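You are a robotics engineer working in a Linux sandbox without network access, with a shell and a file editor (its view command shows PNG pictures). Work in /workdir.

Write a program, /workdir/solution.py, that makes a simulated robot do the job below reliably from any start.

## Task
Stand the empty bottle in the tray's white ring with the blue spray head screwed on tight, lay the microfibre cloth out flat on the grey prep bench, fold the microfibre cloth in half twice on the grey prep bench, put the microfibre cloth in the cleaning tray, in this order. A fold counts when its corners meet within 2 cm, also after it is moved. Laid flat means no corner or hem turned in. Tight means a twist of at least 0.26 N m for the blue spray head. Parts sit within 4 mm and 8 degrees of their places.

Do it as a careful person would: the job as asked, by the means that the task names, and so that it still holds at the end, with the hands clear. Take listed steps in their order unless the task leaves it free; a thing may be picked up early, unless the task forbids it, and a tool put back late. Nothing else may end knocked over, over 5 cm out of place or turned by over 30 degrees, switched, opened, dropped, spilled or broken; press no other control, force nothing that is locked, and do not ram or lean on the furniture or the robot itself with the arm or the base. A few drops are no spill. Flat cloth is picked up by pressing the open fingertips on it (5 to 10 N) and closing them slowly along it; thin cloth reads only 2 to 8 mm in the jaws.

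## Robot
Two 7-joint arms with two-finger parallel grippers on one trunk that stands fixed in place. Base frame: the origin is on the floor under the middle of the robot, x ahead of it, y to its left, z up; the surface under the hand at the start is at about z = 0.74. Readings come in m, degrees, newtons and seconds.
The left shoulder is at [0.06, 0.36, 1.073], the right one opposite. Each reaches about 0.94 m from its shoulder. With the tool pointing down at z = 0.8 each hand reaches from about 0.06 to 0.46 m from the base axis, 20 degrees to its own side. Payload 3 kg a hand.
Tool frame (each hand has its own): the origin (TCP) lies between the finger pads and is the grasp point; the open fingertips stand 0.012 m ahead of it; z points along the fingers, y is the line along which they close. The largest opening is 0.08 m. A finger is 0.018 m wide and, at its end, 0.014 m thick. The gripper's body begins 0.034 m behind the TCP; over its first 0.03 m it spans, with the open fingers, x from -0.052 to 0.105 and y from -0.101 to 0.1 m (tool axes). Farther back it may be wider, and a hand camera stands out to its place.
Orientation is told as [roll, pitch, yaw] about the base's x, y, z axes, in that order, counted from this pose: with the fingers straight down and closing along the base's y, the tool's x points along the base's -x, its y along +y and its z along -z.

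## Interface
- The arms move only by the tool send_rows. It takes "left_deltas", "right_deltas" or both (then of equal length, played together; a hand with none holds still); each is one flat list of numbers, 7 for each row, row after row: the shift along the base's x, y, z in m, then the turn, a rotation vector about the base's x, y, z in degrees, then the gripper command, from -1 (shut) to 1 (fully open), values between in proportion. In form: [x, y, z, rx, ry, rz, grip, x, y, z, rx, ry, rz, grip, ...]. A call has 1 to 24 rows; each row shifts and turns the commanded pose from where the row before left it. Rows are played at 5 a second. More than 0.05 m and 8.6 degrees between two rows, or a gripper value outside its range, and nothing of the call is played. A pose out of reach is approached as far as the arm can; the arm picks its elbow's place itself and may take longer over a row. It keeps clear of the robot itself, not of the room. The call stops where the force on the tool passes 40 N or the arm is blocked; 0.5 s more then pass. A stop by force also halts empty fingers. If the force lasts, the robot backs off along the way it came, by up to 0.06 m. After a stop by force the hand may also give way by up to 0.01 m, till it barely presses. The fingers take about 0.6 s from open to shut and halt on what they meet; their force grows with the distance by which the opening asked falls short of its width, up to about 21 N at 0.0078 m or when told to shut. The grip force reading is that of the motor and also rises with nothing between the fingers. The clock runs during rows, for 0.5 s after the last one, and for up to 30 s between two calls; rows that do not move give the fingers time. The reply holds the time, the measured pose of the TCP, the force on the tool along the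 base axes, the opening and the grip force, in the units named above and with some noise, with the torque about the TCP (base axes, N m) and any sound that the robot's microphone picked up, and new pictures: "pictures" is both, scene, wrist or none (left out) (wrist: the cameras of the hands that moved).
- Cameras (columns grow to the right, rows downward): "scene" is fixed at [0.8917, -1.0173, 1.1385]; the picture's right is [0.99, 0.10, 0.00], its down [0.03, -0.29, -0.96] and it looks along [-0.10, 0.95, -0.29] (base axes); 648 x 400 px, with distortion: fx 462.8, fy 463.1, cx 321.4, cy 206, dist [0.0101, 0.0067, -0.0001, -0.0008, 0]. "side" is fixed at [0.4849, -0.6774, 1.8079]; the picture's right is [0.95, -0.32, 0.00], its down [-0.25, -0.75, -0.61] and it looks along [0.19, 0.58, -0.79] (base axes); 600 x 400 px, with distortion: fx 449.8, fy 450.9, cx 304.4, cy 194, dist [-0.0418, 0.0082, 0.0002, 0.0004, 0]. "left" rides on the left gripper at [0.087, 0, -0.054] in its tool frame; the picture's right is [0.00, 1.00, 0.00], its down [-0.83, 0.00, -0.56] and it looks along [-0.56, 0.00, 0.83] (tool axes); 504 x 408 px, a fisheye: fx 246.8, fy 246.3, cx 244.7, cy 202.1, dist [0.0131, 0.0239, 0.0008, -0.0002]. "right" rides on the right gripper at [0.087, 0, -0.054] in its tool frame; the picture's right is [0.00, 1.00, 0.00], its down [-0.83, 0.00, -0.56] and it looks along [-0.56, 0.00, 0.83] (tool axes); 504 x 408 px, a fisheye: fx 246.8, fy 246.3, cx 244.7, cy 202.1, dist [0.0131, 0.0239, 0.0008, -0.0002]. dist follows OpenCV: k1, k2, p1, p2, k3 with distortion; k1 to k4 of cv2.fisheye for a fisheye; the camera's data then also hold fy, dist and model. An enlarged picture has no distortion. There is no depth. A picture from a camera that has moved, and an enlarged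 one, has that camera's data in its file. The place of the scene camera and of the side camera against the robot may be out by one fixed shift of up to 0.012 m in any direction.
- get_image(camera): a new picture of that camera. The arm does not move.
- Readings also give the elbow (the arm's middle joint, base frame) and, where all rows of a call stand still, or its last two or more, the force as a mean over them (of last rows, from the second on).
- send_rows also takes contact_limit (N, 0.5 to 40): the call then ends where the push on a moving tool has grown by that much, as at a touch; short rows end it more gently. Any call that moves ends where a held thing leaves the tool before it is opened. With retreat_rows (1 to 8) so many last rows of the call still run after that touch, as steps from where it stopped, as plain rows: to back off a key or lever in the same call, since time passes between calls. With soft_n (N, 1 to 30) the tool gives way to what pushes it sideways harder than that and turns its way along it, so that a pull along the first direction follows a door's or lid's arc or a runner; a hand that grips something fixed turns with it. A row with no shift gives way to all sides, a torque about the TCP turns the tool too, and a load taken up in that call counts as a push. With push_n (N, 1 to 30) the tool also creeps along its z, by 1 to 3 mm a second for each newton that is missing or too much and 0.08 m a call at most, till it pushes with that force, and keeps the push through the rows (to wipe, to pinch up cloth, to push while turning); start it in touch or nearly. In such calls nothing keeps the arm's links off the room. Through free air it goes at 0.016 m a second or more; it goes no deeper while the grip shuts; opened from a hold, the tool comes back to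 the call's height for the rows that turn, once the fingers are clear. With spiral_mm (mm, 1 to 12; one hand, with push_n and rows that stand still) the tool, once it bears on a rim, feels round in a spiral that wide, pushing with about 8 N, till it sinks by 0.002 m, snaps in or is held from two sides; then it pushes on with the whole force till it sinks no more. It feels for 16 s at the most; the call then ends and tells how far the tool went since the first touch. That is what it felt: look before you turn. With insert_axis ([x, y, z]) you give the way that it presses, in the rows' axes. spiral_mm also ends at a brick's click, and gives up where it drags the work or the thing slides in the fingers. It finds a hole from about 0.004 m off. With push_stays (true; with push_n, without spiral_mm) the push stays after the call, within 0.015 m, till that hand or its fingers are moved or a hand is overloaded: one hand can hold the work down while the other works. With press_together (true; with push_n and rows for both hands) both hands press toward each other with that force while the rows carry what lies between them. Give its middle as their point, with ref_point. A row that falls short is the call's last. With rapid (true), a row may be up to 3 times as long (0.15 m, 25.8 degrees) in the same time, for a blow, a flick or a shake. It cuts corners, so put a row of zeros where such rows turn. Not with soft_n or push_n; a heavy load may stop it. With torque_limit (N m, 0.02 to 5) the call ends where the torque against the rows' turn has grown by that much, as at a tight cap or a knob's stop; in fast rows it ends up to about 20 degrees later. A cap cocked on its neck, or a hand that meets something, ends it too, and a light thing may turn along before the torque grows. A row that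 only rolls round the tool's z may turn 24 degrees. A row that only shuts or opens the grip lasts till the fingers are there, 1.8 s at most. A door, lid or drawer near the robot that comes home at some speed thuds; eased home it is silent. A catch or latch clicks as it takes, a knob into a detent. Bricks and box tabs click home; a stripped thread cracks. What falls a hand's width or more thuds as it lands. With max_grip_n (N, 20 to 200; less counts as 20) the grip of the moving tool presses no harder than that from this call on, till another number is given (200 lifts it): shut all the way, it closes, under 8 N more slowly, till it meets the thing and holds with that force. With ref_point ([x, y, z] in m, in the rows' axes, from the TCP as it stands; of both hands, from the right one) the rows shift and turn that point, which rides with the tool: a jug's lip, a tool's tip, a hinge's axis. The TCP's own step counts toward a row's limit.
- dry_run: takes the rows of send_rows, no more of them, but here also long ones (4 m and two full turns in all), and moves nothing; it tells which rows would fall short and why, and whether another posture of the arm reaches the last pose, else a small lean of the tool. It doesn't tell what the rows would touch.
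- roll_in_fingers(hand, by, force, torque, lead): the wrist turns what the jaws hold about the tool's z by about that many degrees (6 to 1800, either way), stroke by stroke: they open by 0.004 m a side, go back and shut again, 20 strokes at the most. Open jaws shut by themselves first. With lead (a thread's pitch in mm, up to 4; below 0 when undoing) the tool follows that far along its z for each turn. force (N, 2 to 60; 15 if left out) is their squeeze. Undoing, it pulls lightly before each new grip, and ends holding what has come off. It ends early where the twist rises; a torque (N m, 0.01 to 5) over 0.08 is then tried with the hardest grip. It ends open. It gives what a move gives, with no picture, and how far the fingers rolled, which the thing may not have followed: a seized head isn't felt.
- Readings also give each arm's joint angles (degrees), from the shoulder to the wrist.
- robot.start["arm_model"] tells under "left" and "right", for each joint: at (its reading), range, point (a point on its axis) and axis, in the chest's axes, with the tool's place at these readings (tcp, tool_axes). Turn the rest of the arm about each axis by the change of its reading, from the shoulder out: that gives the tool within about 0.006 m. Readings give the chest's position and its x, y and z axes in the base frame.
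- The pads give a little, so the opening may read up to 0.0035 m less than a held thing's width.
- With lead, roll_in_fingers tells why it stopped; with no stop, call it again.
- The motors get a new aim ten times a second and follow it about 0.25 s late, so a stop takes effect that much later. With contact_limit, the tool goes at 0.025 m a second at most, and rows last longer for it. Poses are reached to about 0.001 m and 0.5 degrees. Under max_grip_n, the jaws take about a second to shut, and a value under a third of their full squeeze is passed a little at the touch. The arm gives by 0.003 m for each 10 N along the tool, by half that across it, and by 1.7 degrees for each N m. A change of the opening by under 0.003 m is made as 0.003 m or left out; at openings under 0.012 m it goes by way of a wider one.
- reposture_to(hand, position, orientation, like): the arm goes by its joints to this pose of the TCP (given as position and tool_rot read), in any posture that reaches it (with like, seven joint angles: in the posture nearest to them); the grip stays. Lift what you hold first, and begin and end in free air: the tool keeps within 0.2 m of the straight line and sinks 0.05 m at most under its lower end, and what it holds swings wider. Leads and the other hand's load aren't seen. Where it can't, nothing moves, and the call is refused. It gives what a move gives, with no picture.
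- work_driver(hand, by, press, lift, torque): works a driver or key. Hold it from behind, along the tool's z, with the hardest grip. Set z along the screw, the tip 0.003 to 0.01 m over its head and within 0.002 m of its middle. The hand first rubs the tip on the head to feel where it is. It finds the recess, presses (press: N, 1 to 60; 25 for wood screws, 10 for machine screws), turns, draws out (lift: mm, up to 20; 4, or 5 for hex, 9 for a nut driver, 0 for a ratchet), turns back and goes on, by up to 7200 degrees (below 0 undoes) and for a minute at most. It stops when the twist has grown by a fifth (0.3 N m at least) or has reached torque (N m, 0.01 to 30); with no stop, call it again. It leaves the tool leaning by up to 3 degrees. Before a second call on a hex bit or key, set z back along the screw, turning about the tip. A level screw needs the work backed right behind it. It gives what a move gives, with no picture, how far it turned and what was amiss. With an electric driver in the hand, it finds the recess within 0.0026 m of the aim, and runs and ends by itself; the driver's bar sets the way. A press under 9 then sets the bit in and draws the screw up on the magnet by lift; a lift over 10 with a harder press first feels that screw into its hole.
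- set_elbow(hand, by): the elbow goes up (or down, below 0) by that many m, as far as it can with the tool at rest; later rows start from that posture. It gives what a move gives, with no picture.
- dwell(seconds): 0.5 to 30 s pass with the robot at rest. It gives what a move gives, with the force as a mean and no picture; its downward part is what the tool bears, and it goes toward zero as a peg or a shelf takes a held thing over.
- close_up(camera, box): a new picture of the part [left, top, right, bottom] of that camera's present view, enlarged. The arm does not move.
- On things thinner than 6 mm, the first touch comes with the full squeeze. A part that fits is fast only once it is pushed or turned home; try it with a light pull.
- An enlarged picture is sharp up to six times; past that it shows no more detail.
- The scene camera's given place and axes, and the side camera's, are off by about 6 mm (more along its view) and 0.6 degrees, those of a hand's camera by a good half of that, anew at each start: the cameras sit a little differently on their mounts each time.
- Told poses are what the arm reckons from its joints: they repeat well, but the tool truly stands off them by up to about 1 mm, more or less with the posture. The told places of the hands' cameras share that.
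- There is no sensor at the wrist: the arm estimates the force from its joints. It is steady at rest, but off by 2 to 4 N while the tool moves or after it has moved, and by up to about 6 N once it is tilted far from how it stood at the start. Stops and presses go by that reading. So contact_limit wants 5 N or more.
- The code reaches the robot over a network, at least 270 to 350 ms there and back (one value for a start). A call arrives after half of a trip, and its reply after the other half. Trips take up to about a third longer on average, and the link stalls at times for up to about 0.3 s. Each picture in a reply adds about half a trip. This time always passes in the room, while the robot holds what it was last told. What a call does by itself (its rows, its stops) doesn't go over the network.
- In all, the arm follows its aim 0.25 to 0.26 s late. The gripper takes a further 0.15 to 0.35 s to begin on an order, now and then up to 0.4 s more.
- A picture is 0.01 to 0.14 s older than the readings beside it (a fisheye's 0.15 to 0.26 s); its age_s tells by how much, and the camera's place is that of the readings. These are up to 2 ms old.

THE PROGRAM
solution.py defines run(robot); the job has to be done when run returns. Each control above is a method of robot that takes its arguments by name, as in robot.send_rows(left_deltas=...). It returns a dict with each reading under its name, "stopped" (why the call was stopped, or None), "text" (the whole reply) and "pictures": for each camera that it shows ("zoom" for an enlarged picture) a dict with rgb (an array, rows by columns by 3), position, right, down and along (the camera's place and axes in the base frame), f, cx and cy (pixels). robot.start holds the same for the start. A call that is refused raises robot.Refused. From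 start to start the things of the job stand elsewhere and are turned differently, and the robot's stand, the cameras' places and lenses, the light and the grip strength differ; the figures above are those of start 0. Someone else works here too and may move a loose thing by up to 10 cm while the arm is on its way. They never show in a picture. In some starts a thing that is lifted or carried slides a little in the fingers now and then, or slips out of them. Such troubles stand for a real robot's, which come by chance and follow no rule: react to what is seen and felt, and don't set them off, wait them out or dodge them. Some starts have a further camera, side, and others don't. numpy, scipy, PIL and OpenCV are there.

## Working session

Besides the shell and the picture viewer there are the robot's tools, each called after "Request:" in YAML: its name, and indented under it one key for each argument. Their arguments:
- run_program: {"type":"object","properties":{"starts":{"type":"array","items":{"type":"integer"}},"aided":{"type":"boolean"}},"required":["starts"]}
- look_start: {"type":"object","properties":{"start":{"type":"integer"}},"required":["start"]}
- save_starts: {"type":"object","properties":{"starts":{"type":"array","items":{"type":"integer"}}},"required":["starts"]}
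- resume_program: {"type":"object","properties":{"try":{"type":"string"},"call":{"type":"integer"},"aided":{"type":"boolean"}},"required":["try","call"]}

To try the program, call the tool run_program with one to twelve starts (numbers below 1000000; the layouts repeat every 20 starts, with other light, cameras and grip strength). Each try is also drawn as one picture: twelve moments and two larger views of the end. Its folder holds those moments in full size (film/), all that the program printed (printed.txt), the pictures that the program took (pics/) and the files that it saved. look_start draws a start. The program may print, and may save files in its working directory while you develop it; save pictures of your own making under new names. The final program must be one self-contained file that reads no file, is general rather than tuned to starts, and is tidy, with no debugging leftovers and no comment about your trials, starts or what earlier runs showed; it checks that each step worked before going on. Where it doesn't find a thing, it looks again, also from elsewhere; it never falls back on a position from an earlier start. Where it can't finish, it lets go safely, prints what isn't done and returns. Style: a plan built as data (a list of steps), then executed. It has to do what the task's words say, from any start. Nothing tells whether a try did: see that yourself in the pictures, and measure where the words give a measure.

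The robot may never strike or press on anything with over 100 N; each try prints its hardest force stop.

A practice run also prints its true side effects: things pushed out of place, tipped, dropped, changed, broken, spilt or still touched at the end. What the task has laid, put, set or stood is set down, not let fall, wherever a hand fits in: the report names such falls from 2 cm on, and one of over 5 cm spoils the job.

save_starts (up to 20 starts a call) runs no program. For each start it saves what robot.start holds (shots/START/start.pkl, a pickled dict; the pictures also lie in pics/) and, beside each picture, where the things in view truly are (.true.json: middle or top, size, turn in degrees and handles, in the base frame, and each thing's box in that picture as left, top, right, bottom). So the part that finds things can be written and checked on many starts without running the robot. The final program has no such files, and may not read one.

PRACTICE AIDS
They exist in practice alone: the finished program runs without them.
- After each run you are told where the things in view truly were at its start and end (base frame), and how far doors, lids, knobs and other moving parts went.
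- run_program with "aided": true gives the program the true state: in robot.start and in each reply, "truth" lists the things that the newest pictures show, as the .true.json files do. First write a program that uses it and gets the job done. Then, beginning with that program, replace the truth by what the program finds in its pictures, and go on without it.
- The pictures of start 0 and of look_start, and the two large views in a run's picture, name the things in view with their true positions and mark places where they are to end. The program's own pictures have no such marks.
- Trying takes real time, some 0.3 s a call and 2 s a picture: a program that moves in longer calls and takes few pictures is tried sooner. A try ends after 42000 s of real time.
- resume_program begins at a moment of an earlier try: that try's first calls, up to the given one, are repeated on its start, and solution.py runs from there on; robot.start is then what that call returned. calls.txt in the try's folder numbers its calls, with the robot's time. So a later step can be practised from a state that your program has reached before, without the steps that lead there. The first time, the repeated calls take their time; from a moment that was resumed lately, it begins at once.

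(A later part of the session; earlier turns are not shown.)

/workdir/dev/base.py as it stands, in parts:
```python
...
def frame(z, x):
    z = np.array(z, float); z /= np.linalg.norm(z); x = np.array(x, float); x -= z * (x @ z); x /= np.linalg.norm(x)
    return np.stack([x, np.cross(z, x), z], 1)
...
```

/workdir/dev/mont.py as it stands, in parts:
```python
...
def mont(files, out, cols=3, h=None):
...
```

```bash
cd /workdir; cat solution.py; cat dev/mont.py dev/v2.py dev/lg.py; cat dev/kin.py; ls runs/009_start0 runs/002_start0 runs/012_start44 shots/0 shots/0/pics; cat shots/0/pics/000_side.true.json | head -c 3500
```

```text
import sys, os, time
sys.path.insert(0, '/workdir/dev')
from rig2 import *
LR = ('left', 'right')
VARS = [dict(off=0.07, ins=0.015, w=0.05, flip=0, pins=0.015, pw=0.06),
        dict(off=0.045, ins=0.012, w=0.044, flip=0, pins=0.012, pw=0.05),
        dict(off=0.06, ins=0.015, w=0.05, flip=1, pins=0.015, pw=0.06),
        dict(off=0.045, ins=0.012, w=0.044, flip=1, pins=0.02, pw=0.07)]
def run(robot):
    try: go(robot)
    except Stop as e: print('STOP', str(e)[:150])
def go(robot):
    g = Rig2(robot); S = START(); x0, by, xs, ys = layout(g, S); g.scene = pickle.load(open(f'/workdir/shots/{S%20}/start.pkl', 'rb'))['pictures']['scene']
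    P = VARS[variant() % len(VARS)]; print(P); off = P['off']; W = 0.254
    c = corners(g)[:, :2]; o = np.argsort(c[:, 1]); lo, hi = c[o[:2]].mean(0), c[o[2:]].mean(0); e = unit(hi - lo); n = np.array([e[1], -e[0]])
    if P['flip']: lo, hi, e, o = hi, lo, -e, o[::-1]
    nip3(g, 'left', hi - n * off - e * P['ins'], e, P['w'], 5, push=8, sink=0.002); show(g, 'take2'); lo = corners(g)[o[:2], :2].mean(0); s = g.pos('left')[:2]; d0 = (s - lo) @ e
    t = lo - n * off + e * (W - d0 + 0.002); H = (d0 - 0.127) * 0.85 + 0.015; R = rpy(0, 0, best_yaw('left', s, ang(e)))
    g.mv(left=[dict(p=[*(s + (t - s) * f), 0.759 + hh], R=R) for f, hh in ((0.08, 0.03), (0.3, H * 0.85), (0.5, H), (0.7, H * 0.85), (0.92, 0.04), (1, 0.016))] + [dict(n=1)], step=0.03); show(g, 'down2'); g.pic('left', 'down2')
    g.mv(left=[dict(w=0.045, n=3), dict(p=g.pos('left') + [0, 0, 0.03]), dict(p=g.pos('left') + [0, 0, 0.12])])
    mid = lo - n * 0.08 + e * 0.06
    above(g, 'left', mid, 'fold2', yaw=-45, height=0.24); side(g, 'fold2s', [*mid, 0.76]); show(g, 'fold2')
    s = corners(g)[:, :2].mean(0) - n * 0.08 + e * (0.120 - P['pins'])
    nip3(g, 'left', s, e, P['pw'], 5, z=0.762, push=8, sink=0.002); show(g, 'pick')
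    if P['flip']:
        g.mv(left=[dict(p=[*(s + e * 0.01), 0.775], R=R), dict(p=[*(s + e * 0.05), 0.795]), dict(p=[*(s + e * 0.1), 0.772]), dict(n=1)], step=0.03); mid = s + e * 0.05
    else:
        t = np.array([x0 + 0.16, by + 0.365]); mid = [x0 + 0.17, by + 0.31]
        g.mv(left=[dict(p=[*(s + e * 0.01), 0.775], R=R), dict(p=[t[0], by + 0.15, 0.785]), dict(p=[t[0], by + 0.18, 0.797]), dict(p=[t[0], t[1] - 0.05, 0.797]), dict(p=[*t, 0.772]), dict(n=1)], step=0.03)
    show(g, 'tray down')
    g.mv(left=[dict(w=0.04, n=3), dict(p=g.pos('left') + [0, 0, 0.03]), dict(p=g.pos('left') + [0, 0, 0.12])])
    above(g, 'left', mid, 'tray', yaw=-45, height=0.28); show(g, 'tray')
import sys, cv2, numpy as np, os
def mont(files, out, cols=3, h=None):
    ims = [(cv2.imread(f) if os.path.exists(f) else np.zeros((50,50,3),np.uint8)) if isinstance(f, str) else f for f in files]
    if h: ims = [cv2.resize(i, (int(i.shape[1]*h/i.shape[0]), h), interpolation=cv2.INTER_AREA if i.shape[0]>h else cv2.INTER_CUBIC) for i in ims]
    H = max(i.shape[0] for i in ims); W = max(i.shape[1] for i in ims)
    cols = min(cols, len(ims)); rows = -(-len(ims) // cols)
    M = np.zeros((rows*H, cols*W, 3), np.uint8)
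    for k, (i, f) in enumerate(zip(ims, files)):
        r, c = divmod(k, cols); M[r*H:r*H+i.shape[0], c*W:c*W+i.shape[1]] = i
        if isinstance(f, str): cv2.putText(M, os.path.basename(f)[:-4], (c*W+4, r*H+14), 0, 0.45, (0,0,255), 1)
    cv2.imwrite(out, M)
if __name__ == '__main__':
    a = sys.argv[1:]; cols = 3; h = None
    while a[0].startswith('-'):
        if a[0] == '-c': cols = int(a[1])
        if a[0] == '-h': h = int(a[1])
        a = a[2:]
    mont(a, '/workdir/view/m.png', cols, h)
import cv2,sys,os,numpy as np
sys.path.insert(0,'/workdir/dev')
from mont import mont
# v2.py cols h runs(comma) names(comma) : cropped montage
L=[]; h=int(sys.argv[2])
for r in sys.argv[3].split(','):
    for n in sys.argv[4].split(','):
        f=f'/workdir/runs/{r}/{n}.png'
        i=cv2.imread(f) if os.path.exists(f) else np.zeros((400,400,3),np.uint8); H,W=i.shape[:2]
        if n.endswith('_o') and n[:4] in('fold','tray'): i=i[70:370,70:370]
        elif n.endswith('s'): i=i[H//5:H*4//5,W//5:W*4//5]
        i=cv2.resize(i,(h,h) if abs(i.shape[1]/i.shape[0]-1)<0.3 else (int(i.shape[1]*h/i.shape[0]),h),interpolation=cv2.INTER_AREA if i.shape[0]>h else cv2.INTER_CUBIC)
        cv2.putText(i,r.replace('_start','/')+' '+n,(3,12),0,0.4,(0,0,255),1); L.append(i)
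mont(L,'/workdir/view/m.png',int(sys.argv[1]))
import sys,re,ast
for f in sys.argv[1:]:
    print('==',f)
    for l in open(f'/workdir/runs/{f}/log.txt'):
        l=l.rstrip()
        if l.startswith('   !!'): print(l[:230]); continue
        m=re.search(r'\(\[\[.*\)$',l); head=l[:m.start()] if m else l
        head=re.sub(r"\['taken'\]|\[\]",'',head); head=re.sub(r'0\.(\d{3})\d?',r'\1',head).replace(', ',' '); head=re.sub(r' F\S+','',head)
        c=ast.literal_eval(m.group()) if m else None
        print(head, ' '.join('(%d %d %d)'%(p[0]*1000,p[1]*1000,p[2]*1000-740) for p in c[0]) if c else '', c and c[1])
import sys; sys.path.insert(0,'/workdir/dev')
from base import *
from scipy.optimize import least_squares
M = pickle.load(open('/workdir/shots/0/start.pkl','rb'))['arm_model']
CH = np.array([0,0,1.073])
def fk(h, q):
    m = M[h]; R = np.eye(3); t = np.zeros(3); pts = []
    for i in range(7):
        p = np.array(m['point'][i]); pts.append(R @ p + t + CH)
        Ri = rv(np.array(m['axis'][i]) / np.linalg.norm(m['axis'][i]) * (q[i] - m['at'][i]))
        t = R @ (p - Ri @ p) + t; R = R @ Ri
    return R @ m['tcp'] + t + CH, R @ np.array(m['tool_axes']).T, np.array(pts)
def ik(h, p, R, q0, w=1e-3):
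    lo, hi = np.array(M[h]['range']).T
    q0 = np.clip(q0, lo+1, hi-1)
    def f(q):
        a, b, _ = fk(h, q)
        return np.r_[(a - p) * 1000, Rot.from_matrix(b @ R.T).as_rotvec(degrees=True) * 3, w * (q - q0)]
    s = least_squares(f, q0, bounds=(lo, hi))
    return s.x, np.linalg.norm(s.fun[:6])
def frame(z, x):
    z = np.array(z, float); z /= np.linalg.norm(z); x = np.array(x, float); x -= z * (x @ z); x /= np.linalg.norm(x)
    return np.stack([x, np.cross(z, x), z], 1)
runs/002_start0:
bot_side_z.pkl
bot_side_z.png
calls.txt
cloth_top.pkl
cloth_top.png
cloth_top_z.pkl
cloth_top_z.png
film
film.png
head_side.pkl
head_side.png
head_side_z.pkl
head_side_z.png
pics
printed.txt
ring_z.pkl
ring_z.png
scene.pkl
scene.png
scene_z.pkl
scene_z.png
solution.py
tray_top.pkl
tray_top.png

runs/009_start0:
at_left.pkl
at_left.png
at_right.pkl
at_right.png
botz.pkl
botz.png
calls.txt
carry_left.pkl
carry_left.png
carryz.pkl
carryz.png
film
film.png
fingers_l.pkl
fingers_l.png
fingers_r.pkl
fingers_r.png
headz.pkl
headz.png
in_left.pkl
in_left.png
lift_left.pkl
lift_left.png
lift_right.pkl
lift_right.png
over_right.pkl
over_right.png
over_scene.pkl
over_scene.png
overz.pkl
overz.png
pics
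pre_left.pkl
pre_left.png
pre_right.pkl
pre_right.png
printed.txt
ring_left.pkl
ring_left.png
solution.py
survey_left.pkl
survey_left.png
survey_right.pkl
survey_right.png
top_left.pkl
top_left.png
top_right.pkl
top_right.png
topz.pkl
topz.png

runs/012_start44:
calls.txt
film
film.png
flat1.pkl
flat1.png
flat1_o.png
flat2.pkl
flat2.png
flat2_o.png
fold1.pkl
fold1.png
fold1_o.png
fold2.pkl
fold2.png
fold2_o.png
fold2s.pkl
fold2s.png
kite0.pkl
kite0.png
kite0_o.png
log.txt
pics
printed.txt
solution.py
tent.pkl
tent.png
tent_o.png
tray.pkl
tray.png
tray_o.png

shots/0:
pics
start.pkl

shots/0/pics:
000_left.json
000_left.png
000_left.true.json
000_right.json
000_right.png
000_right.true.json
000_scene.json
000_scene.png
000_scene.true.json
000_side.json
000_side.png
000_side.true.json
{"time_s": 0.0, "things": [{"name": "empty spray bottle", "centre": [0.653, -0.015, 0.822], "size": [0.048, 0.047, 0.164], "yaw": -89.0, "tilt": 0, "foot_top_z": [0.74, 0.904], "box": [275, 195, 295, 238]}, {"name": "blue spray head", "centre": [0.617, -0.111, 0.844], "size": [0.064, 0.028, 0.178], "yaw": -78.0, "tilt": 0, "foot_top_z": [0.755, 0.933], "box": [273, 217, 291, 246]}, {"name": "microfibre cloth", "centre": [0.479, -0.193, 0.761], "corners": [[0.387, -0.162, 0.748], [0.463, -0.302, 0.763], [0.585, -0.148, 0.747], [0.436, -0.087, 0.747]], "top_z": 0.819, "own_corners": [[0.436, -0.087, 0.747], [0.457, -0.23, 0.742], [0.437, -0.179, 0.804], [0.558, -0.093, 0.742]], "lies_open": 0.3, "box": [200, 265, 277, 351]}, {"name": "grey prep bench", "top": [0.715, 0.15, 0.74], "size": [1.19, 0.79], "yaw": -90.0}, {"name": "kit tray", "top": [0.493, 0.46, 0.744], "size": [0.2, 0.216], "yaw": -90.0}, {"name": "new spray trigger", "centre": [0.613, -0.093, 0.902], "moves": "turns", "axis": [-0.98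, -0.2, 0.0], "pivot": [0.614, -0.097, 0.919], "now": -0.0, "shut_open": [0.0, 22.0]}, {"name": "steel stand", "centre": [0.618, -0.117, 0.816], "size": [0.068, 0.068, 0.152], "yaw": -78.0, "tilt": 0, "foot_top_z": [0.74, 0.892], "box": [272, 245, 298, 281]}]}
```

View /workdir/start0/pics/000_side.png

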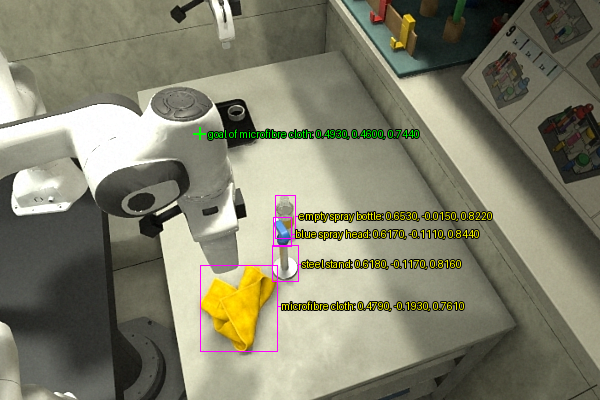

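```bash
cd /workdir; python dev/mont.py -c 4 -h 330 runs/009_start0/{survey_left,survey_right,pre_left,pre_right,headz,botz,at_left,at_right,over_right,overz,top_left,topz}.png
```

```text
(no output)
```

View /workdir/view/m.png

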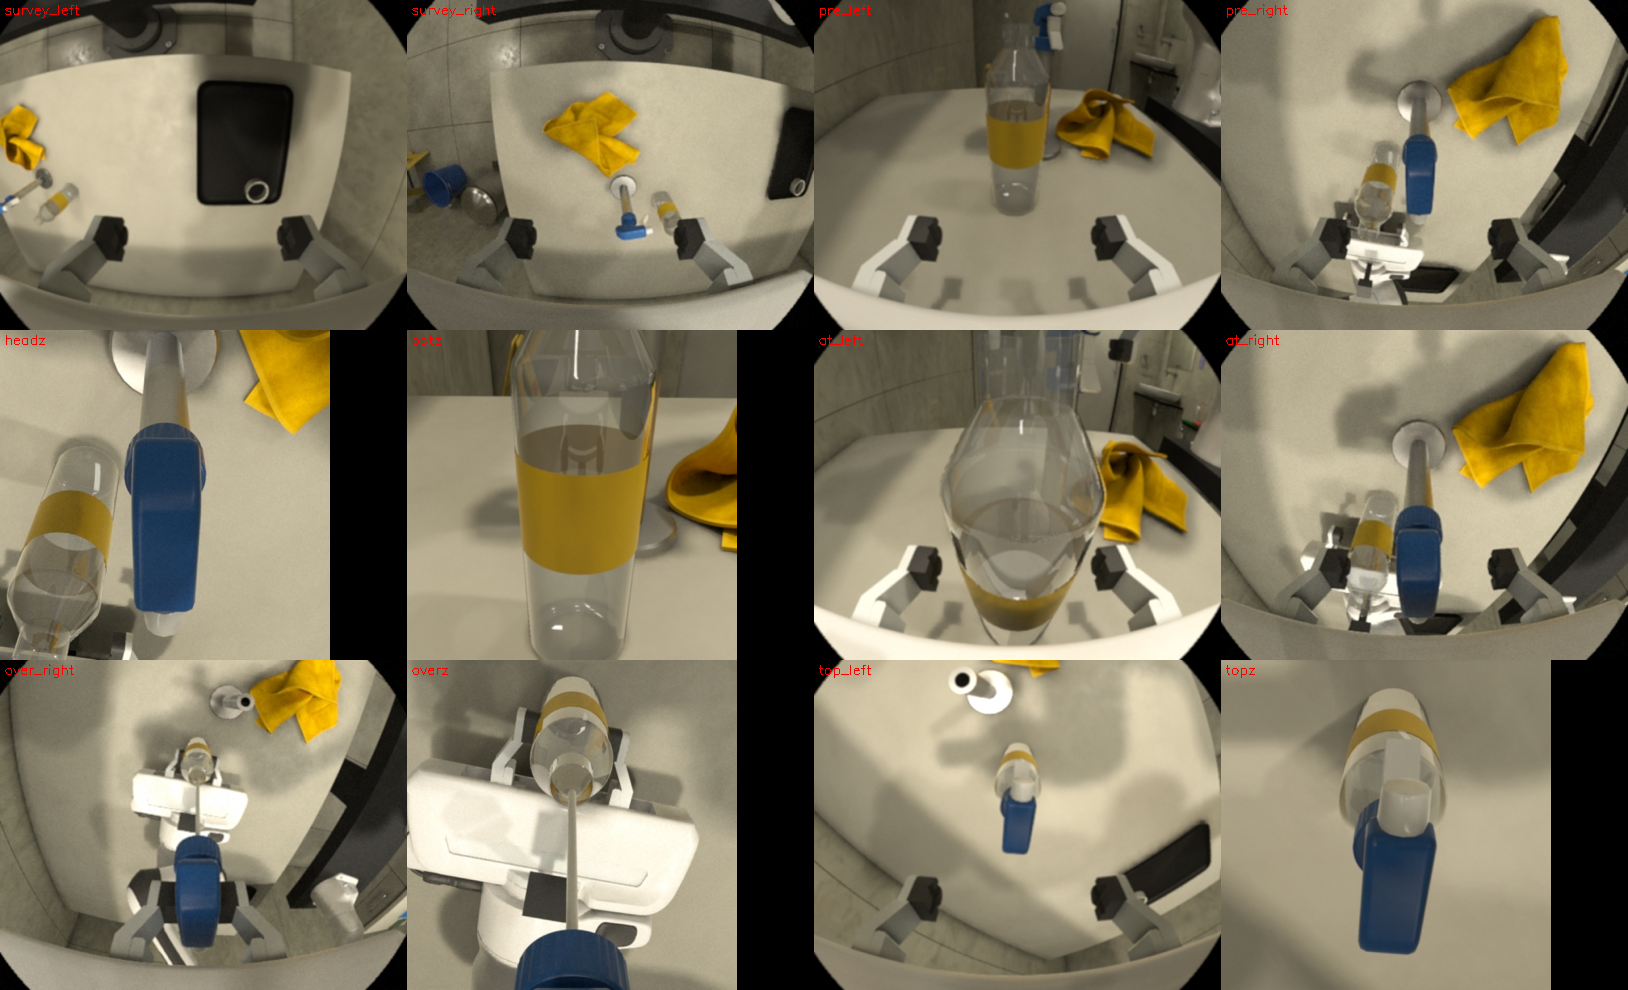

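```bash
cd /workdir; python dev/mont.py -c 4 -h 380 runs/002_start0/{head_side_z,bot_side_z,ring_z,tray_top}.png runs/009_start0/{carry_left,carryz,in_left,fingers_l}.png
```

```text
(no output)
```

View /workdir/view/m.png

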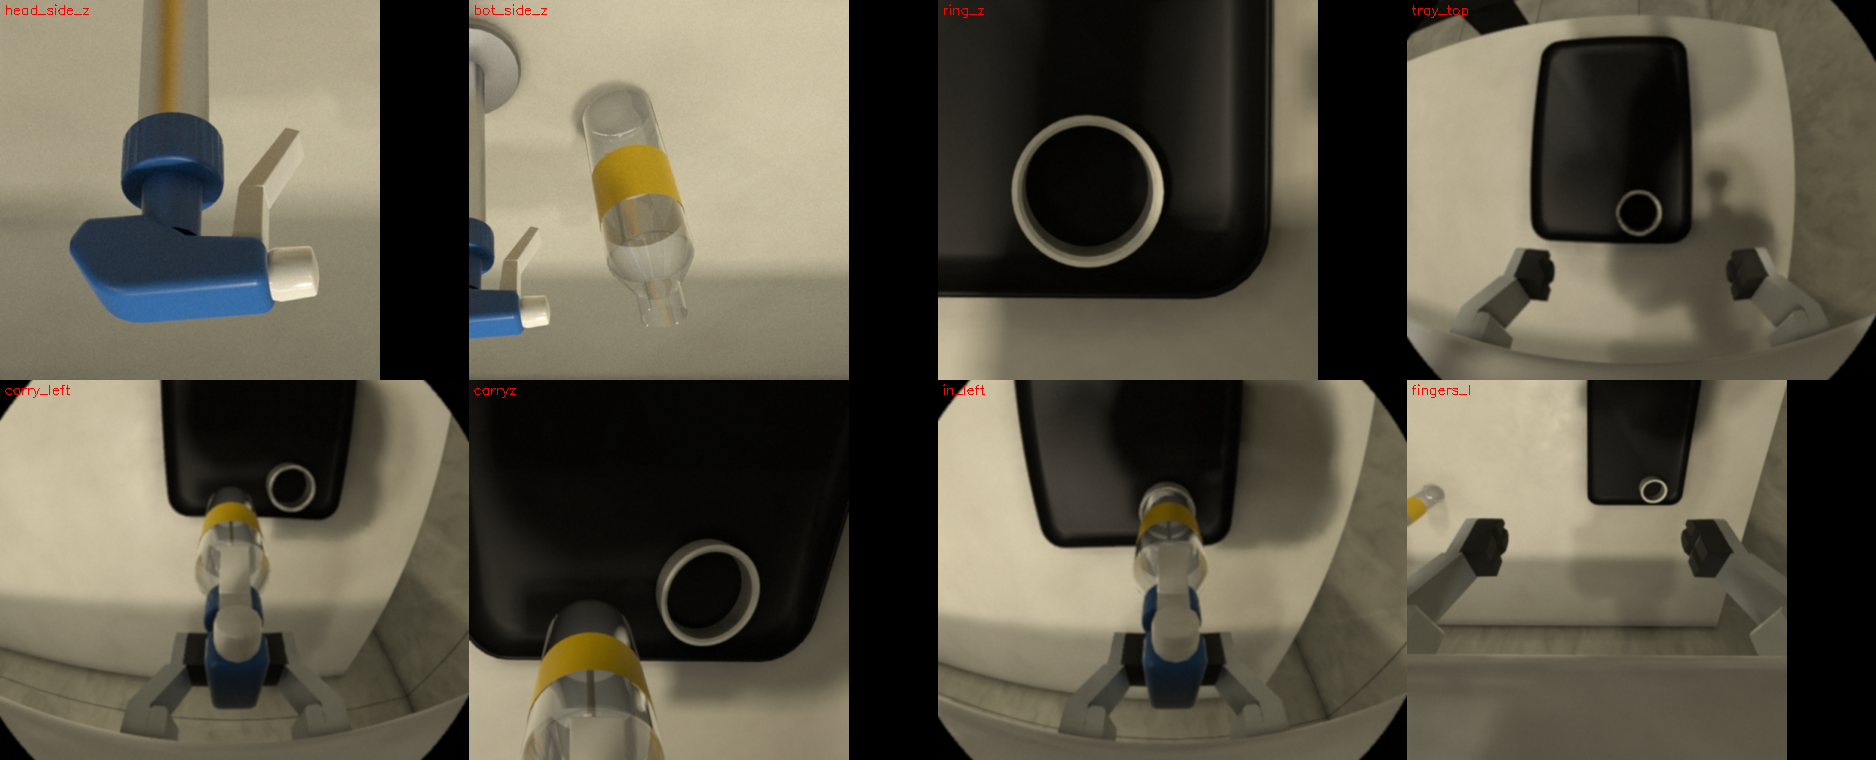

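```bash
cd /workdir; cat > /tmp/lay.py <<'E'
import sys; sys.path.insert(0,'/workdir/dev')
from base import *
import json,glob
for s in range(20):
    T_={}
    for f in glob.glob(f'shots/{s}/pics/*.true.json'):
        for t in json.load(open(f))['things']: T_[t['name']]=t
    st=pickle.load(open(f'shots/{s}/start.pkl','rb'))
    b=T_['grey prep bench']; h=T_['blue spray head']; bo=T_.get('empty spray bottle'); tr=T_.get('kit tray')
    hc=np.array(h['centre'][:2]); bc=np.array(bo['centre'][:2])
    print(s,'x0 %.3f by %.3f yaw %s'%(b['top'][0]-0.395,b['top'][1],b['yaw']),'head',hc,h['yaw'],'r %.3f'%np.linalg.norm(hc-[0.06,-0.36]),'bot',bc,'r %.3f d %.3f'%(np.linalg.norm(bc-[0.06,-0.36]),np.linalg.norm(bc-hc)),'tray',tr and (tr['top'][:2],tr['yaw']),'L',np.round(st['left_position'],2),'R',np.round(st['right_position'],2),list(st['pictures']))
p=pickle.load(open('runs/009_start0/headz.pkl','rb'))
print({k:v for k,v in p['pic'].items() if k!='rgb'}, p['pic']['rgb'].shape)
p=pickle.load(open('runs/009_start0/pre_right.pkl','rb'))
print({k:v for k,v in p['pic'].items() if k!='rgb'})
print(p['read']['text'])
E
python /tmp/lay.py
```

```text
0 x0 0.320 by 0.150 yaw -90.0 head [ 0.617 -0.111] -78.0 r 0.610 bot [ 0.653 -0.015] r 0.686 d 0.103 tray ([0.493, 0.46], -90.0) L [0.6  0.32 1.18] R [ 0.48 -0.24  1.17] ['scene', 'right', 'left', 'side']
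1 x0 0.320 by 0.150 yaw -90.0 head [ 0.667 -0.089] -60.0 r 0.665 bot [ 0.632 -0.006] r 0.673 d 0.090 tray ([0.493, 0.46], -90.0) L [0.63 0.23 1.15] R [ 0.65 -0.21  1.07] ['scene', 'right', 'left', 'side']
2 x0 0.370 by 0.200 yaw -90.0 head [ 0.739 -0.025] -77.0 r 0.757 bot [0.721 0.084] r 0.796 d 0.110 tray ([0.543, 0.51], -90.0) L [0.5  0.25 1.1 ] R [ 0.56 -0.16  1.11] ['scene', 'right', 'left', 'side']
3 x0 0.320 by 0.200 yaw -90.0 head [ 0.656 -0.028] -110.0 r 0.682 bot [0.663 0.08 ] r 0.746 d 0.108 tray ([0.493, 0.51], -90.0) L [0.52 0.35 1.15] R [ 0.55 -0.15  1.15] ['scene', 'right', 'left', 'side']
4 x0 0.270 by 0.150 yaw -90.0 head [ 0.632 -0.105] -104.0 r 0.626 bot [0.633 0.015] r 0.685 d 0.120 tray ([0.443, 0.46], -90.0) L [0.51 0.25 1.09] R [ 0.56 -0.28  1.14] ['scene', 'right', 'left', 'side']
5 x0 0.220 by 0.200 yaw -90.0 head [ 0.586 -0.081] -94.0 r 0.595 bot [0.541 0.063] r 0.641 d 0.151 tray ([0.393, 0.51], -90.0) L [0.53 0.3  1.15] R [ 0.51 -0.19  1.12] ['scene', 'right', 'left', 'side']
6 x0 0.220 by 0.150 yaw -90.0 head [ 0.59  -0.098] -120.0 r 0.591 bot [ 0.538 -0.001] r 0.598 d 0.110 tray ([0.393, 0.46], -90.0) L [0.45 0.18 1.11] R [ 0.62 -0.3   1.09] ['scene', 'right', 'left', 'side']
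7 x0 0.320 by 0.250 yaw -90.0 head [0.67  0.006] -58.0 r 0.711 bot [0.643 0.117] r 0.753 d 0.114 tray ([0.493, 0.56], -90.0) L [0.43 0.31 1.12] R [ 0.41 -0.59  1.09] ['scene', 'right', 'left', 'side']
8 x0 0.220 by 0.150 yaw -90.0 head [ 0.542 -0.103] -84.0 r 0.546 bot [ 0.532 -0.016] r 0.584 d 0.088 tray ([0.393, 0.46], -90.0) L [0.46 0.16 1.16] R [ 0.51 -0.18  1.14] ['scene', 'right', 'left', 'side']
9 x0 0.220 by 0.100 yaw -90.0 head [ 0.52 -0.12] -72.0 r 0.519 bot [ 0.56  -0.019] r 0.605 d 0.109 tray ([0.393, 0.41], -90.0) L [0.61 0.28 1.11] R [ 0.5  -0.29  1.11] ['scene', 'right', 'left', 'side']
10 x0 0.270 by 0.100 yaw -90.0 head [ 0.578 -0.148] -74.0 r 0.560 bot [ 0.639 -0.02 ] r 0.671 d 0.142 tray ([0.443, 0.41], -90.0) L [0.51 0.21 1.12] R [ 0.57 -0.27  1.12] ['scene', 'right', 'left', 'side']
11 x0 0.220 by 0.100 yaw -90.0 head [ 0.577 -0.16 ] -87.0 r 0.554 bot [ 0.552 -0.03 ] r 0.592 d 0.132 tray ([0.393, 0.41], -90.0) L [0.6  0.18 1.11] R [ 0.57 -0.26  1.09] ['scene', 'right', 'left', 'side']
12 x0 0.220 by 0.200 yaw -90.0 head [ 0.586 -0.066] -111.0 r 0.603 bot [0.569 0.06 ] r 0.660 d 0.127 tray ([0.393, 0.51], -90.0) L [0.53 0.34 1.13] R [ 0.54 -0.22  1.18] ['scene', 'right', 'left', 'side']
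13 x0 0.270 by 0.100 yaw -90.0 head [ 0.588 -0.13 ] -63.0 r 0.576 bot [ 0.588 -0.02 ] r 0.628 d 0.110 tray ([0.443, 0.41], -90.0) L [0.59 0.21 1.1 ] R [ 0.52 -0.3   1.16] ['scene', 'right', 'left', 'side']
14 x0 0.220 by 0.150 yaw -90.0 head [ 0.577 -0.067] -94.0 r 0.594 bot [0.549 0.023] r 0.621 d 0.094 tray ([0.393, 0.46], -90.0) L [0.57 0.31 1.07] R [ 0.47 -0.13  1.16] ['scene', 'right', 'left', 'side']
15 x0 0.270 by 0.100 yaw -90.0 head [ 0.589 -0.13 ] -95.0 r 0.577 bot [ 0.637 -0.012] r 0.674 d 0.127 tray ([0.443, 0.41], -90.0) L [0.55 0.21 1.12] R [ 0.49 -0.21  1.14] ['scene', 'right', 'left', 'side']
16 x0 0.220 by 0.200 yaw -90.0 head [ 0.574 -0.064] -71.0 r 0.593 bot [0.569 0.05 ] r 0.654 d 0.114 tray ([0.393, 0.51], -90.0) L [0.57 0.29 1.11] R [ 0.55 -0.15  1.13] ['scene', 'right', 'left', 'side']
17 x0 0.220 by 0.100 yaw -90.0 head [ 0.542 -0.154] -108.0 r 0.524 bot [ 0.569 -0.005] r 0.621 d 0.151 tray ([0.393, 0.41], -90.0) L [0.67 0.21 1.07] R [ 0.49 -0.3   1.08] ['scene', 'right', 'left', 'side']
18 x0 0.220 by 0.150 yaw -90.0 head [ 0.544 -0.109] -83.0 r 0.545 bot [0.56  0.034] r 0.637 d 0.144 tray ([0.393, 0.46], -90.0) L [0.53 0.24 1.15] R [ 0.49 -0.18  1.16] ['scene', 'right', 'left', 'side']
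19 x0 0.270 by 0.250 yaw -90.0 head [0.574 0.029] -121.0 r 0.645 bot [0.592 0.142] r 0.731 d 0.114 tray ([0.443, 0.56], -90.0) L [0.56 0.32 1.15] R [ 0.51 -0.16  1.09] ['scene', 'right', 'left', 'side']
{'position': array([ 0.6376, -0.2005,  1.0286]), 'right': array([-9.772e-01, -2.127e-01,  8.000e-04]), 'down': array([-0.1753,  0.8075,  0.5633]), 'along': array([-0.1205,  0.5503, -0.8263]), 'f': 702.5, 'cx': 247.5, 'cy': 245.5, 'age_s': 0.22} (504, 504, 3)
{'position': array([ 0.6376, -0.2008,  1.0287]), 'right': array([-9.772e-01, -2.127e-01,  6.000e-04]), 'down': array([-0.1754,  0.8074,  0.5633]), 'along': array([-0.1203,  0.5503, -0.8263]), 'f': 246.8, 'cx': 244.7, 'cy': 202.1, 'fy': 246.3, 'dist': array([ 0.0131,  0.0239,  0.0008, -0.0002]), 'model': 'fisheye', 'age_s': 0.192}
time: 6.2
left_position: [0.6537, 0.0852, 0.8147]
left_tool_rot: [5.7, 87.2, 95.6]
left_contact_force: [-1.7, -1.3, -0.1]
left_torque: [-0.35, 0.3, 0.37]
left_width: 0.0799
left_grip_force: 0.0
left_joint angles: [1.5, 52.8, 6.9, 98.9, 91.0, 80.1, 28.6]
left_elbow: [0.3609, 0.3419, 1.199]
right_position: [0.6188, -0.1163, 0.9749]
right_tool_rot: [0.1, -0.1, 102.3]
right_contact_force: [-1.4, -0.4, 1.6]
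right_torque: [0.17, -0.13, 0.01]
right_width: 0.0799
right_grip_force: 0.0
right_joint angles: [8.5, 17.0, 16.0, 111.4, -5.8, 52.4, -74.9]
right_elbow: [0.2231, -0.3128, 1.352]
left joints allow a turn about the tool's z of: [230.0, -90.0]
right joints allow a turn about the tool's z of: [200.0, -140.0]
chest position: [-0.0, -0.0002, 1.073]
chest axes: [[1.0, -0.0001, 0.0], [0.0001, 1.0, 0.0], [0.0, 0.0, 1.0]]
```

```bash
mkdir -p /workdir/src; cd /workdir; cat > src/a_geom.py <<'E'
"""Screws the spray head on the bottle, stands it in the tray's ring, then flattens, folds and stows the cloth.

Lengths are in metres and angles in degrees, in the robot's base frame.
"""
from collections import namedtuple

import cv2
import numpy as np
from scipy.optimize import least_squares
from scipy.spatial.transform import Rotation

HANDS = ('left', 'right')
SHOULDER = {'left': np.array([0.06, 0.36]), 'right': np.array([0.06, -0.36])}
CAMERA_ON_TOOL = np.array([0.087, 0.0, -0.054])
UP = np.array([0.0, 0.0, 1.0])
BENCH = 0.74


class Trouble(Exception):
    """A step did not go as it should."""


# ---------------------------------------------------------------- geometry

def turned(vector):
    """The rotation matrix of a rotation vector."""
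    return Rotation.from_rotvec(np.asarray(vector, float), degrees=True).as_matrix()


def tool_frame(roll=0.0, pitch=0.0, yaw=0.0):
    """The tool's axes as columns, for angles as the robot tells them."""
    return Rotation.from_euler('xyz', [roll, pitch, yaw], degrees=True).as_matrix() @ np.diag([-1.0, 1.0, -1.0])


def pointing_down(yaw):
    return tool_frame(yaw=yaw)


def frame_from(z_axis, x_axis):
    z_axis = unit(z_axis)
    x_axis = unit(x_axis - z_axis * (z_axis @ x_axis))
    return np.stack([x_axis, np.cross(z_axis, x_axis), z_axis], 1)


def unit(vector):
    vector = np.asarray(vector, float)
    return vector / np.linalg.norm(vector)


def distance(a, b):
    return float(np.linalg.norm(np.asarray(a) - b))


def bearing(vector):
    return float(np.degrees(np.arctan2(vector[1], vector[0])))


def heading(angle):
    return np.array([np.cos(np.radians(angle)), np.sin(np.radians(angle))])


def leftward(vector):
    return np.array([-vector[1], vector[0]])


def at(xy, z):
    return np.array([xy[0], xy[1], z])


def nearest_turn(angle, near, period=360.0):
    """The angle, shifted by whole periods to lie nearest to another."""
    return near + (angle - near + period / 2) % period - period / 2


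def circle(radius, z, count=48):
    angles = np.linspace(0, 2 * np.pi, count, endpoint=False)
    return np.stack([radius * np.cos(angles), radius * np.sin(angles), np.full(count, z)], 1)


# ---------------------------------------------------------------- cameras

class Picture:
    """A picture with the place of its camera; the rows of `axes` are its right, down and along."""

    def __init__(self, camera, data):
        self.camera = camera
        self.rgb = data['rgb']
        self.told_position = self.position = np.array(data['position'], float)
        self.told_axes = self.axes = np.array([data['right'], data['down'], data['along']], float)
        self.focal = np.array([data['f'], data.get('fy', data['f'])])
        self.centre = np.array([data['cx'], data['cy']])
        self.fisheye = data.get('model') == 'fisheye'
        self.dist = np.zeros(5) if data.get('dist') is None else np.array(data['dist'], float)

    def remount(self, error):
        """Allows for a camera that sits off its told place by a shift and a turn in its own axes."""
        self.position = self.told_position + error[:3] @ self.told_axes
        self.axes = turned(error[3:]).T @ self.told_axes
        return self

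    def _stretch(self, squared):
        """By how much the lens scales a radius (for a fisheye, an angle) whose square is given."""
        k = self.dist
        if self.fisheye:
            return 1 + squared * (k[0] + squared * (k[1] + squared * (k[2] + squared * k[3])))
        return 1 + squared * (k[0] + squared * (k[1] + squared * k[4]))

    def pixels(self, points):
        local = (np.asarray(points, float) - self.position) @ self.axes.T
        radius = np.linalg.norm(local[..., :2], axis=-1, keepdims=True) + 1e-12
        depth = local[..., 2:]
        spread = np.arctan2(radius, depth) if self.fisheye else np.minimum(radius / np.maximum(depth, 1e-6), 3.0)
        if not self.fisheye and not self.dist.any():
            spread = radius / np.maximum(depth, 1e-6)
        return local[..., :2] / radius * spread * self._stretch(spread ** 2) * self.focal + self.centre

    def rays(self, pixels):
        flat = (np.asarray(pixels, float) - self.centre) / self.focal
        radius = np.linalg.norm(flat, axis=-1, keepdims=True) + 1e-12
        spread = radius
        for _ in range(12):
            spread = radius / self._stretch(spread ** 2)
        angle = spread if self.fisheye else np.arctan(spread)
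        return np.concatenate([flat / radius * np.sin(angle), np.cos(angle)], -1) @ self.axes

    def on_level(self, pixels, z):
        """Where the rays through these pixels come down to the height z."""
        rays = self.rays(pixels)
        return self.position[:2] + rays[..., :2] * (z - self.position[2]) / np.minimum(rays[..., 2:], -1e-3)

    def shows(self, points):
        pixels = self.pixels(points)
        return np.all((pixels > 2) & (pixels < np.array(self.rgb.shape[1::-1]) - 3), axis=-1)

    def box_round(self, points, margin):
        pixels = self.pixels(points)
        low, high = pixels.min(0), pixels.max(0)
        half = (high - low).max() / 2 + margin
        size = np.array(self.rgb.shape[1::-1])
        return [int(v) for v in (*np.maximum((low + high) / 2 - half, 0), *np.minimum((low + high) / 2 + half, size))]


class Chart:
    """A picture redrawn as seen from above at one height: rows run along x, columns along y."""

    def __init__(self, picture, low, high, z, cell):
        self.low, self.cell = np.array(low, float), cell
        x, y = np.meshgrid(np.arange(low[0], high[0], cell), np.arange(low[1], high[1], cell), indexing='ij')
        points = np.stack([x, y, np.full_like(x, z)], -1)
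        pixels = picture.pixels(points).astype(np.float32)
        self.rgb = cv2.remap(picture.rgb, pixels[..., 0], pixels[..., 1], cv2.INTER_LINEAR)
        self.seen = picture.shows(points)
        if picture.fisheye:
            self.seen &= clear_of_hand(picture, pixels)

    def places(self, pixels):
        return self.low + np.asarray(pixels, float)[..., ::-1] * self.cell


def clear_of_hand(picture, pixels):
    """Whether these pixels of a hand's fisheye lie inside its image circle and off the open fingers and palm."""
    across, down = np.moveaxis((pixels - picture.centre) / picture.focal, -1, 0)
    return (np.hypot(across, down) < 1.1) & (down < np.where(np.abs(across) < 0.33, 0.55, 0.23))


def yellow(rgb):
    smooth = cv2.GaussianBlur(rgb.astype(np.float32), (0, 0), 0.8)
    return (smooth[..., 1] - smooth[..., 2]) / (smooth[..., 1] + smooth[..., 2] + 10) > 0.35


def blue(rgb):
    smooth = cv2.GaussianBlur(rgb.astype(np.float32), (0, 0), 0.8)
    return (smooth[..., 2] - smooth[..., 0]) / (smooth[..., 2] + smooth[..., 0] + 15) > 0.22


def brightness(rgb):
    return cv2.GaussianBlur(rgb.astype(np.float32).mean(-1), (0, 0), 0.8)


def blobs(mask, least_area):
    """The outlines of a mask's patches, largest first."""
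    outlines, _ = cv2.findContours(mask.astype(np.uint8), cv2.RETR_EXTERNAL, cv2.CHAIN_APPROX_NONE)
    outlines = sorted(outlines, key=cv2.contourArea, reverse=True)
    return [o[:, 0].astype(np.float32) for o in outlines if cv2.contourArea(o) >= least_area]
E
cat > /tmp/fit0.py <<'E'
import sys; sys.path.insert(0,'/workdir/src'); sys.path.insert(0,'/workdir/dev')
from a_geom import *
import pickle, glob
from mont import mont
K=np.stack([heading(a) for a in np.arange(0,360,10)])
def load(f,cam):
    d=pickle.load(open(f,'rb')); p=Picture(cam,d['pic']); p.truth={t['name']:t for t in d['truth'] or []}; p.read=d['read']; return p
def head_pts(s):
    rc,z0,z1=s[:3]; b=s[3:].reshape(-1,3)
    return np.concatenate([circle(rc,z0),circle(rc,z1),b,b*[1,-1,1]])
s0=np.array([14,-41,-27, -26,7,-19, -24,9,-21, -13,9,-1, -11,7,0, 25,7,-3, 26,8,-5, 26,8,-16])/1000.
V=[]
for st in (0,1,2,7,9,11):
    for n,cam in (('headz','right'),('pre_right','right'),('at_right','right'),('topz','left')):
        p=load(f'/workdir/runs/009_start{st}/{n}.pkl',cam); V.append((st,cam,n,p))
V.append((0,'x','side',load('/workdir/runs/002_start0/head_side_z.pkl','right')))
data=[]
for st,cam,n,p in V:
    h=p.truth['blue spray head']; ax=np.array(h['centre'][:2])+0.006*heading(h['yaw']); top=h['foot_top_z'][1]
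    c=p.pixels(at(ax,top-0.015)); bl=[b for b in blobs(blue(p.rgb),200) if cv2.pointPolygonTest(b,tuple(map(float,c)),True)>-10]
    data.append((st,cam,n,p,ax,h['yaw']+180,top,bl[0]))
keys=sorted({(d[0],d[1]) for d in data})
def res(x,draw=False):
    s=x[:len(s0)]/1000; out=[]; ims=[]
    for st,cam,n,p,ax,yaw,top,o in data:
        i=keys.index((st,cam)); e=x[len(s0)+7*i:len(s0)+7*i+7]; p.remount(np.r_[e[:3]/1000,e[3:6]])
        P=head_pts(s)@turned([0,0,yaw+e[6]]).T+at(ax,top); uv=p.pixels(P)
        r=((uv@K.T).max(0)-(o@K.T).max(0)-0.5)*distance(p.position,at(ax,top-0.015))/p.focal[0]*1000
        out.append(r/0.4)
        if draw and n in('headz','topz','side'):
            im=p.rgb[:,:,::-1].copy(); cv2.polylines(im,[cv2.convexHull(uv.astype(np.int32))],True,(0,0,255),1); ims.append(im); print(st,n,'rms %.2f max %.2f'%(r.std(),abs(r).max()))
    if draw: mont(ims[:2]+ims[4:6]+ims[-1:],'/workdir/view/m.png',5,330)
    E=x[len(s0):].reshape(-1,7)/[2.5,2.5,2.5,.3,.3,.3,.5]
    return np.concatenate(out+[E.ravel(),(x[:len(s0)]-s0*1000)/4])
x=least_squares(res,np.r_[s0*1000,np.zeros(7*len(keys))],loss='soft_l1',max_nfev=40).x
print(np.round(x[:len(s0)],1).reshape(-1,3)); print(np.round(x[len(s0):].reshape(-1,7),2)); res(x,True)
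E
python /tmp/fit0.py
```

```text
Traceback (most recent call last):
  File "/tmp/fit0.py", line 21, in <module>
    data.append((st,cam,n,p,ax,h['yaw']+180,top,bl[0]))
                                                ~~^^^
IndexError: list index out of range
```

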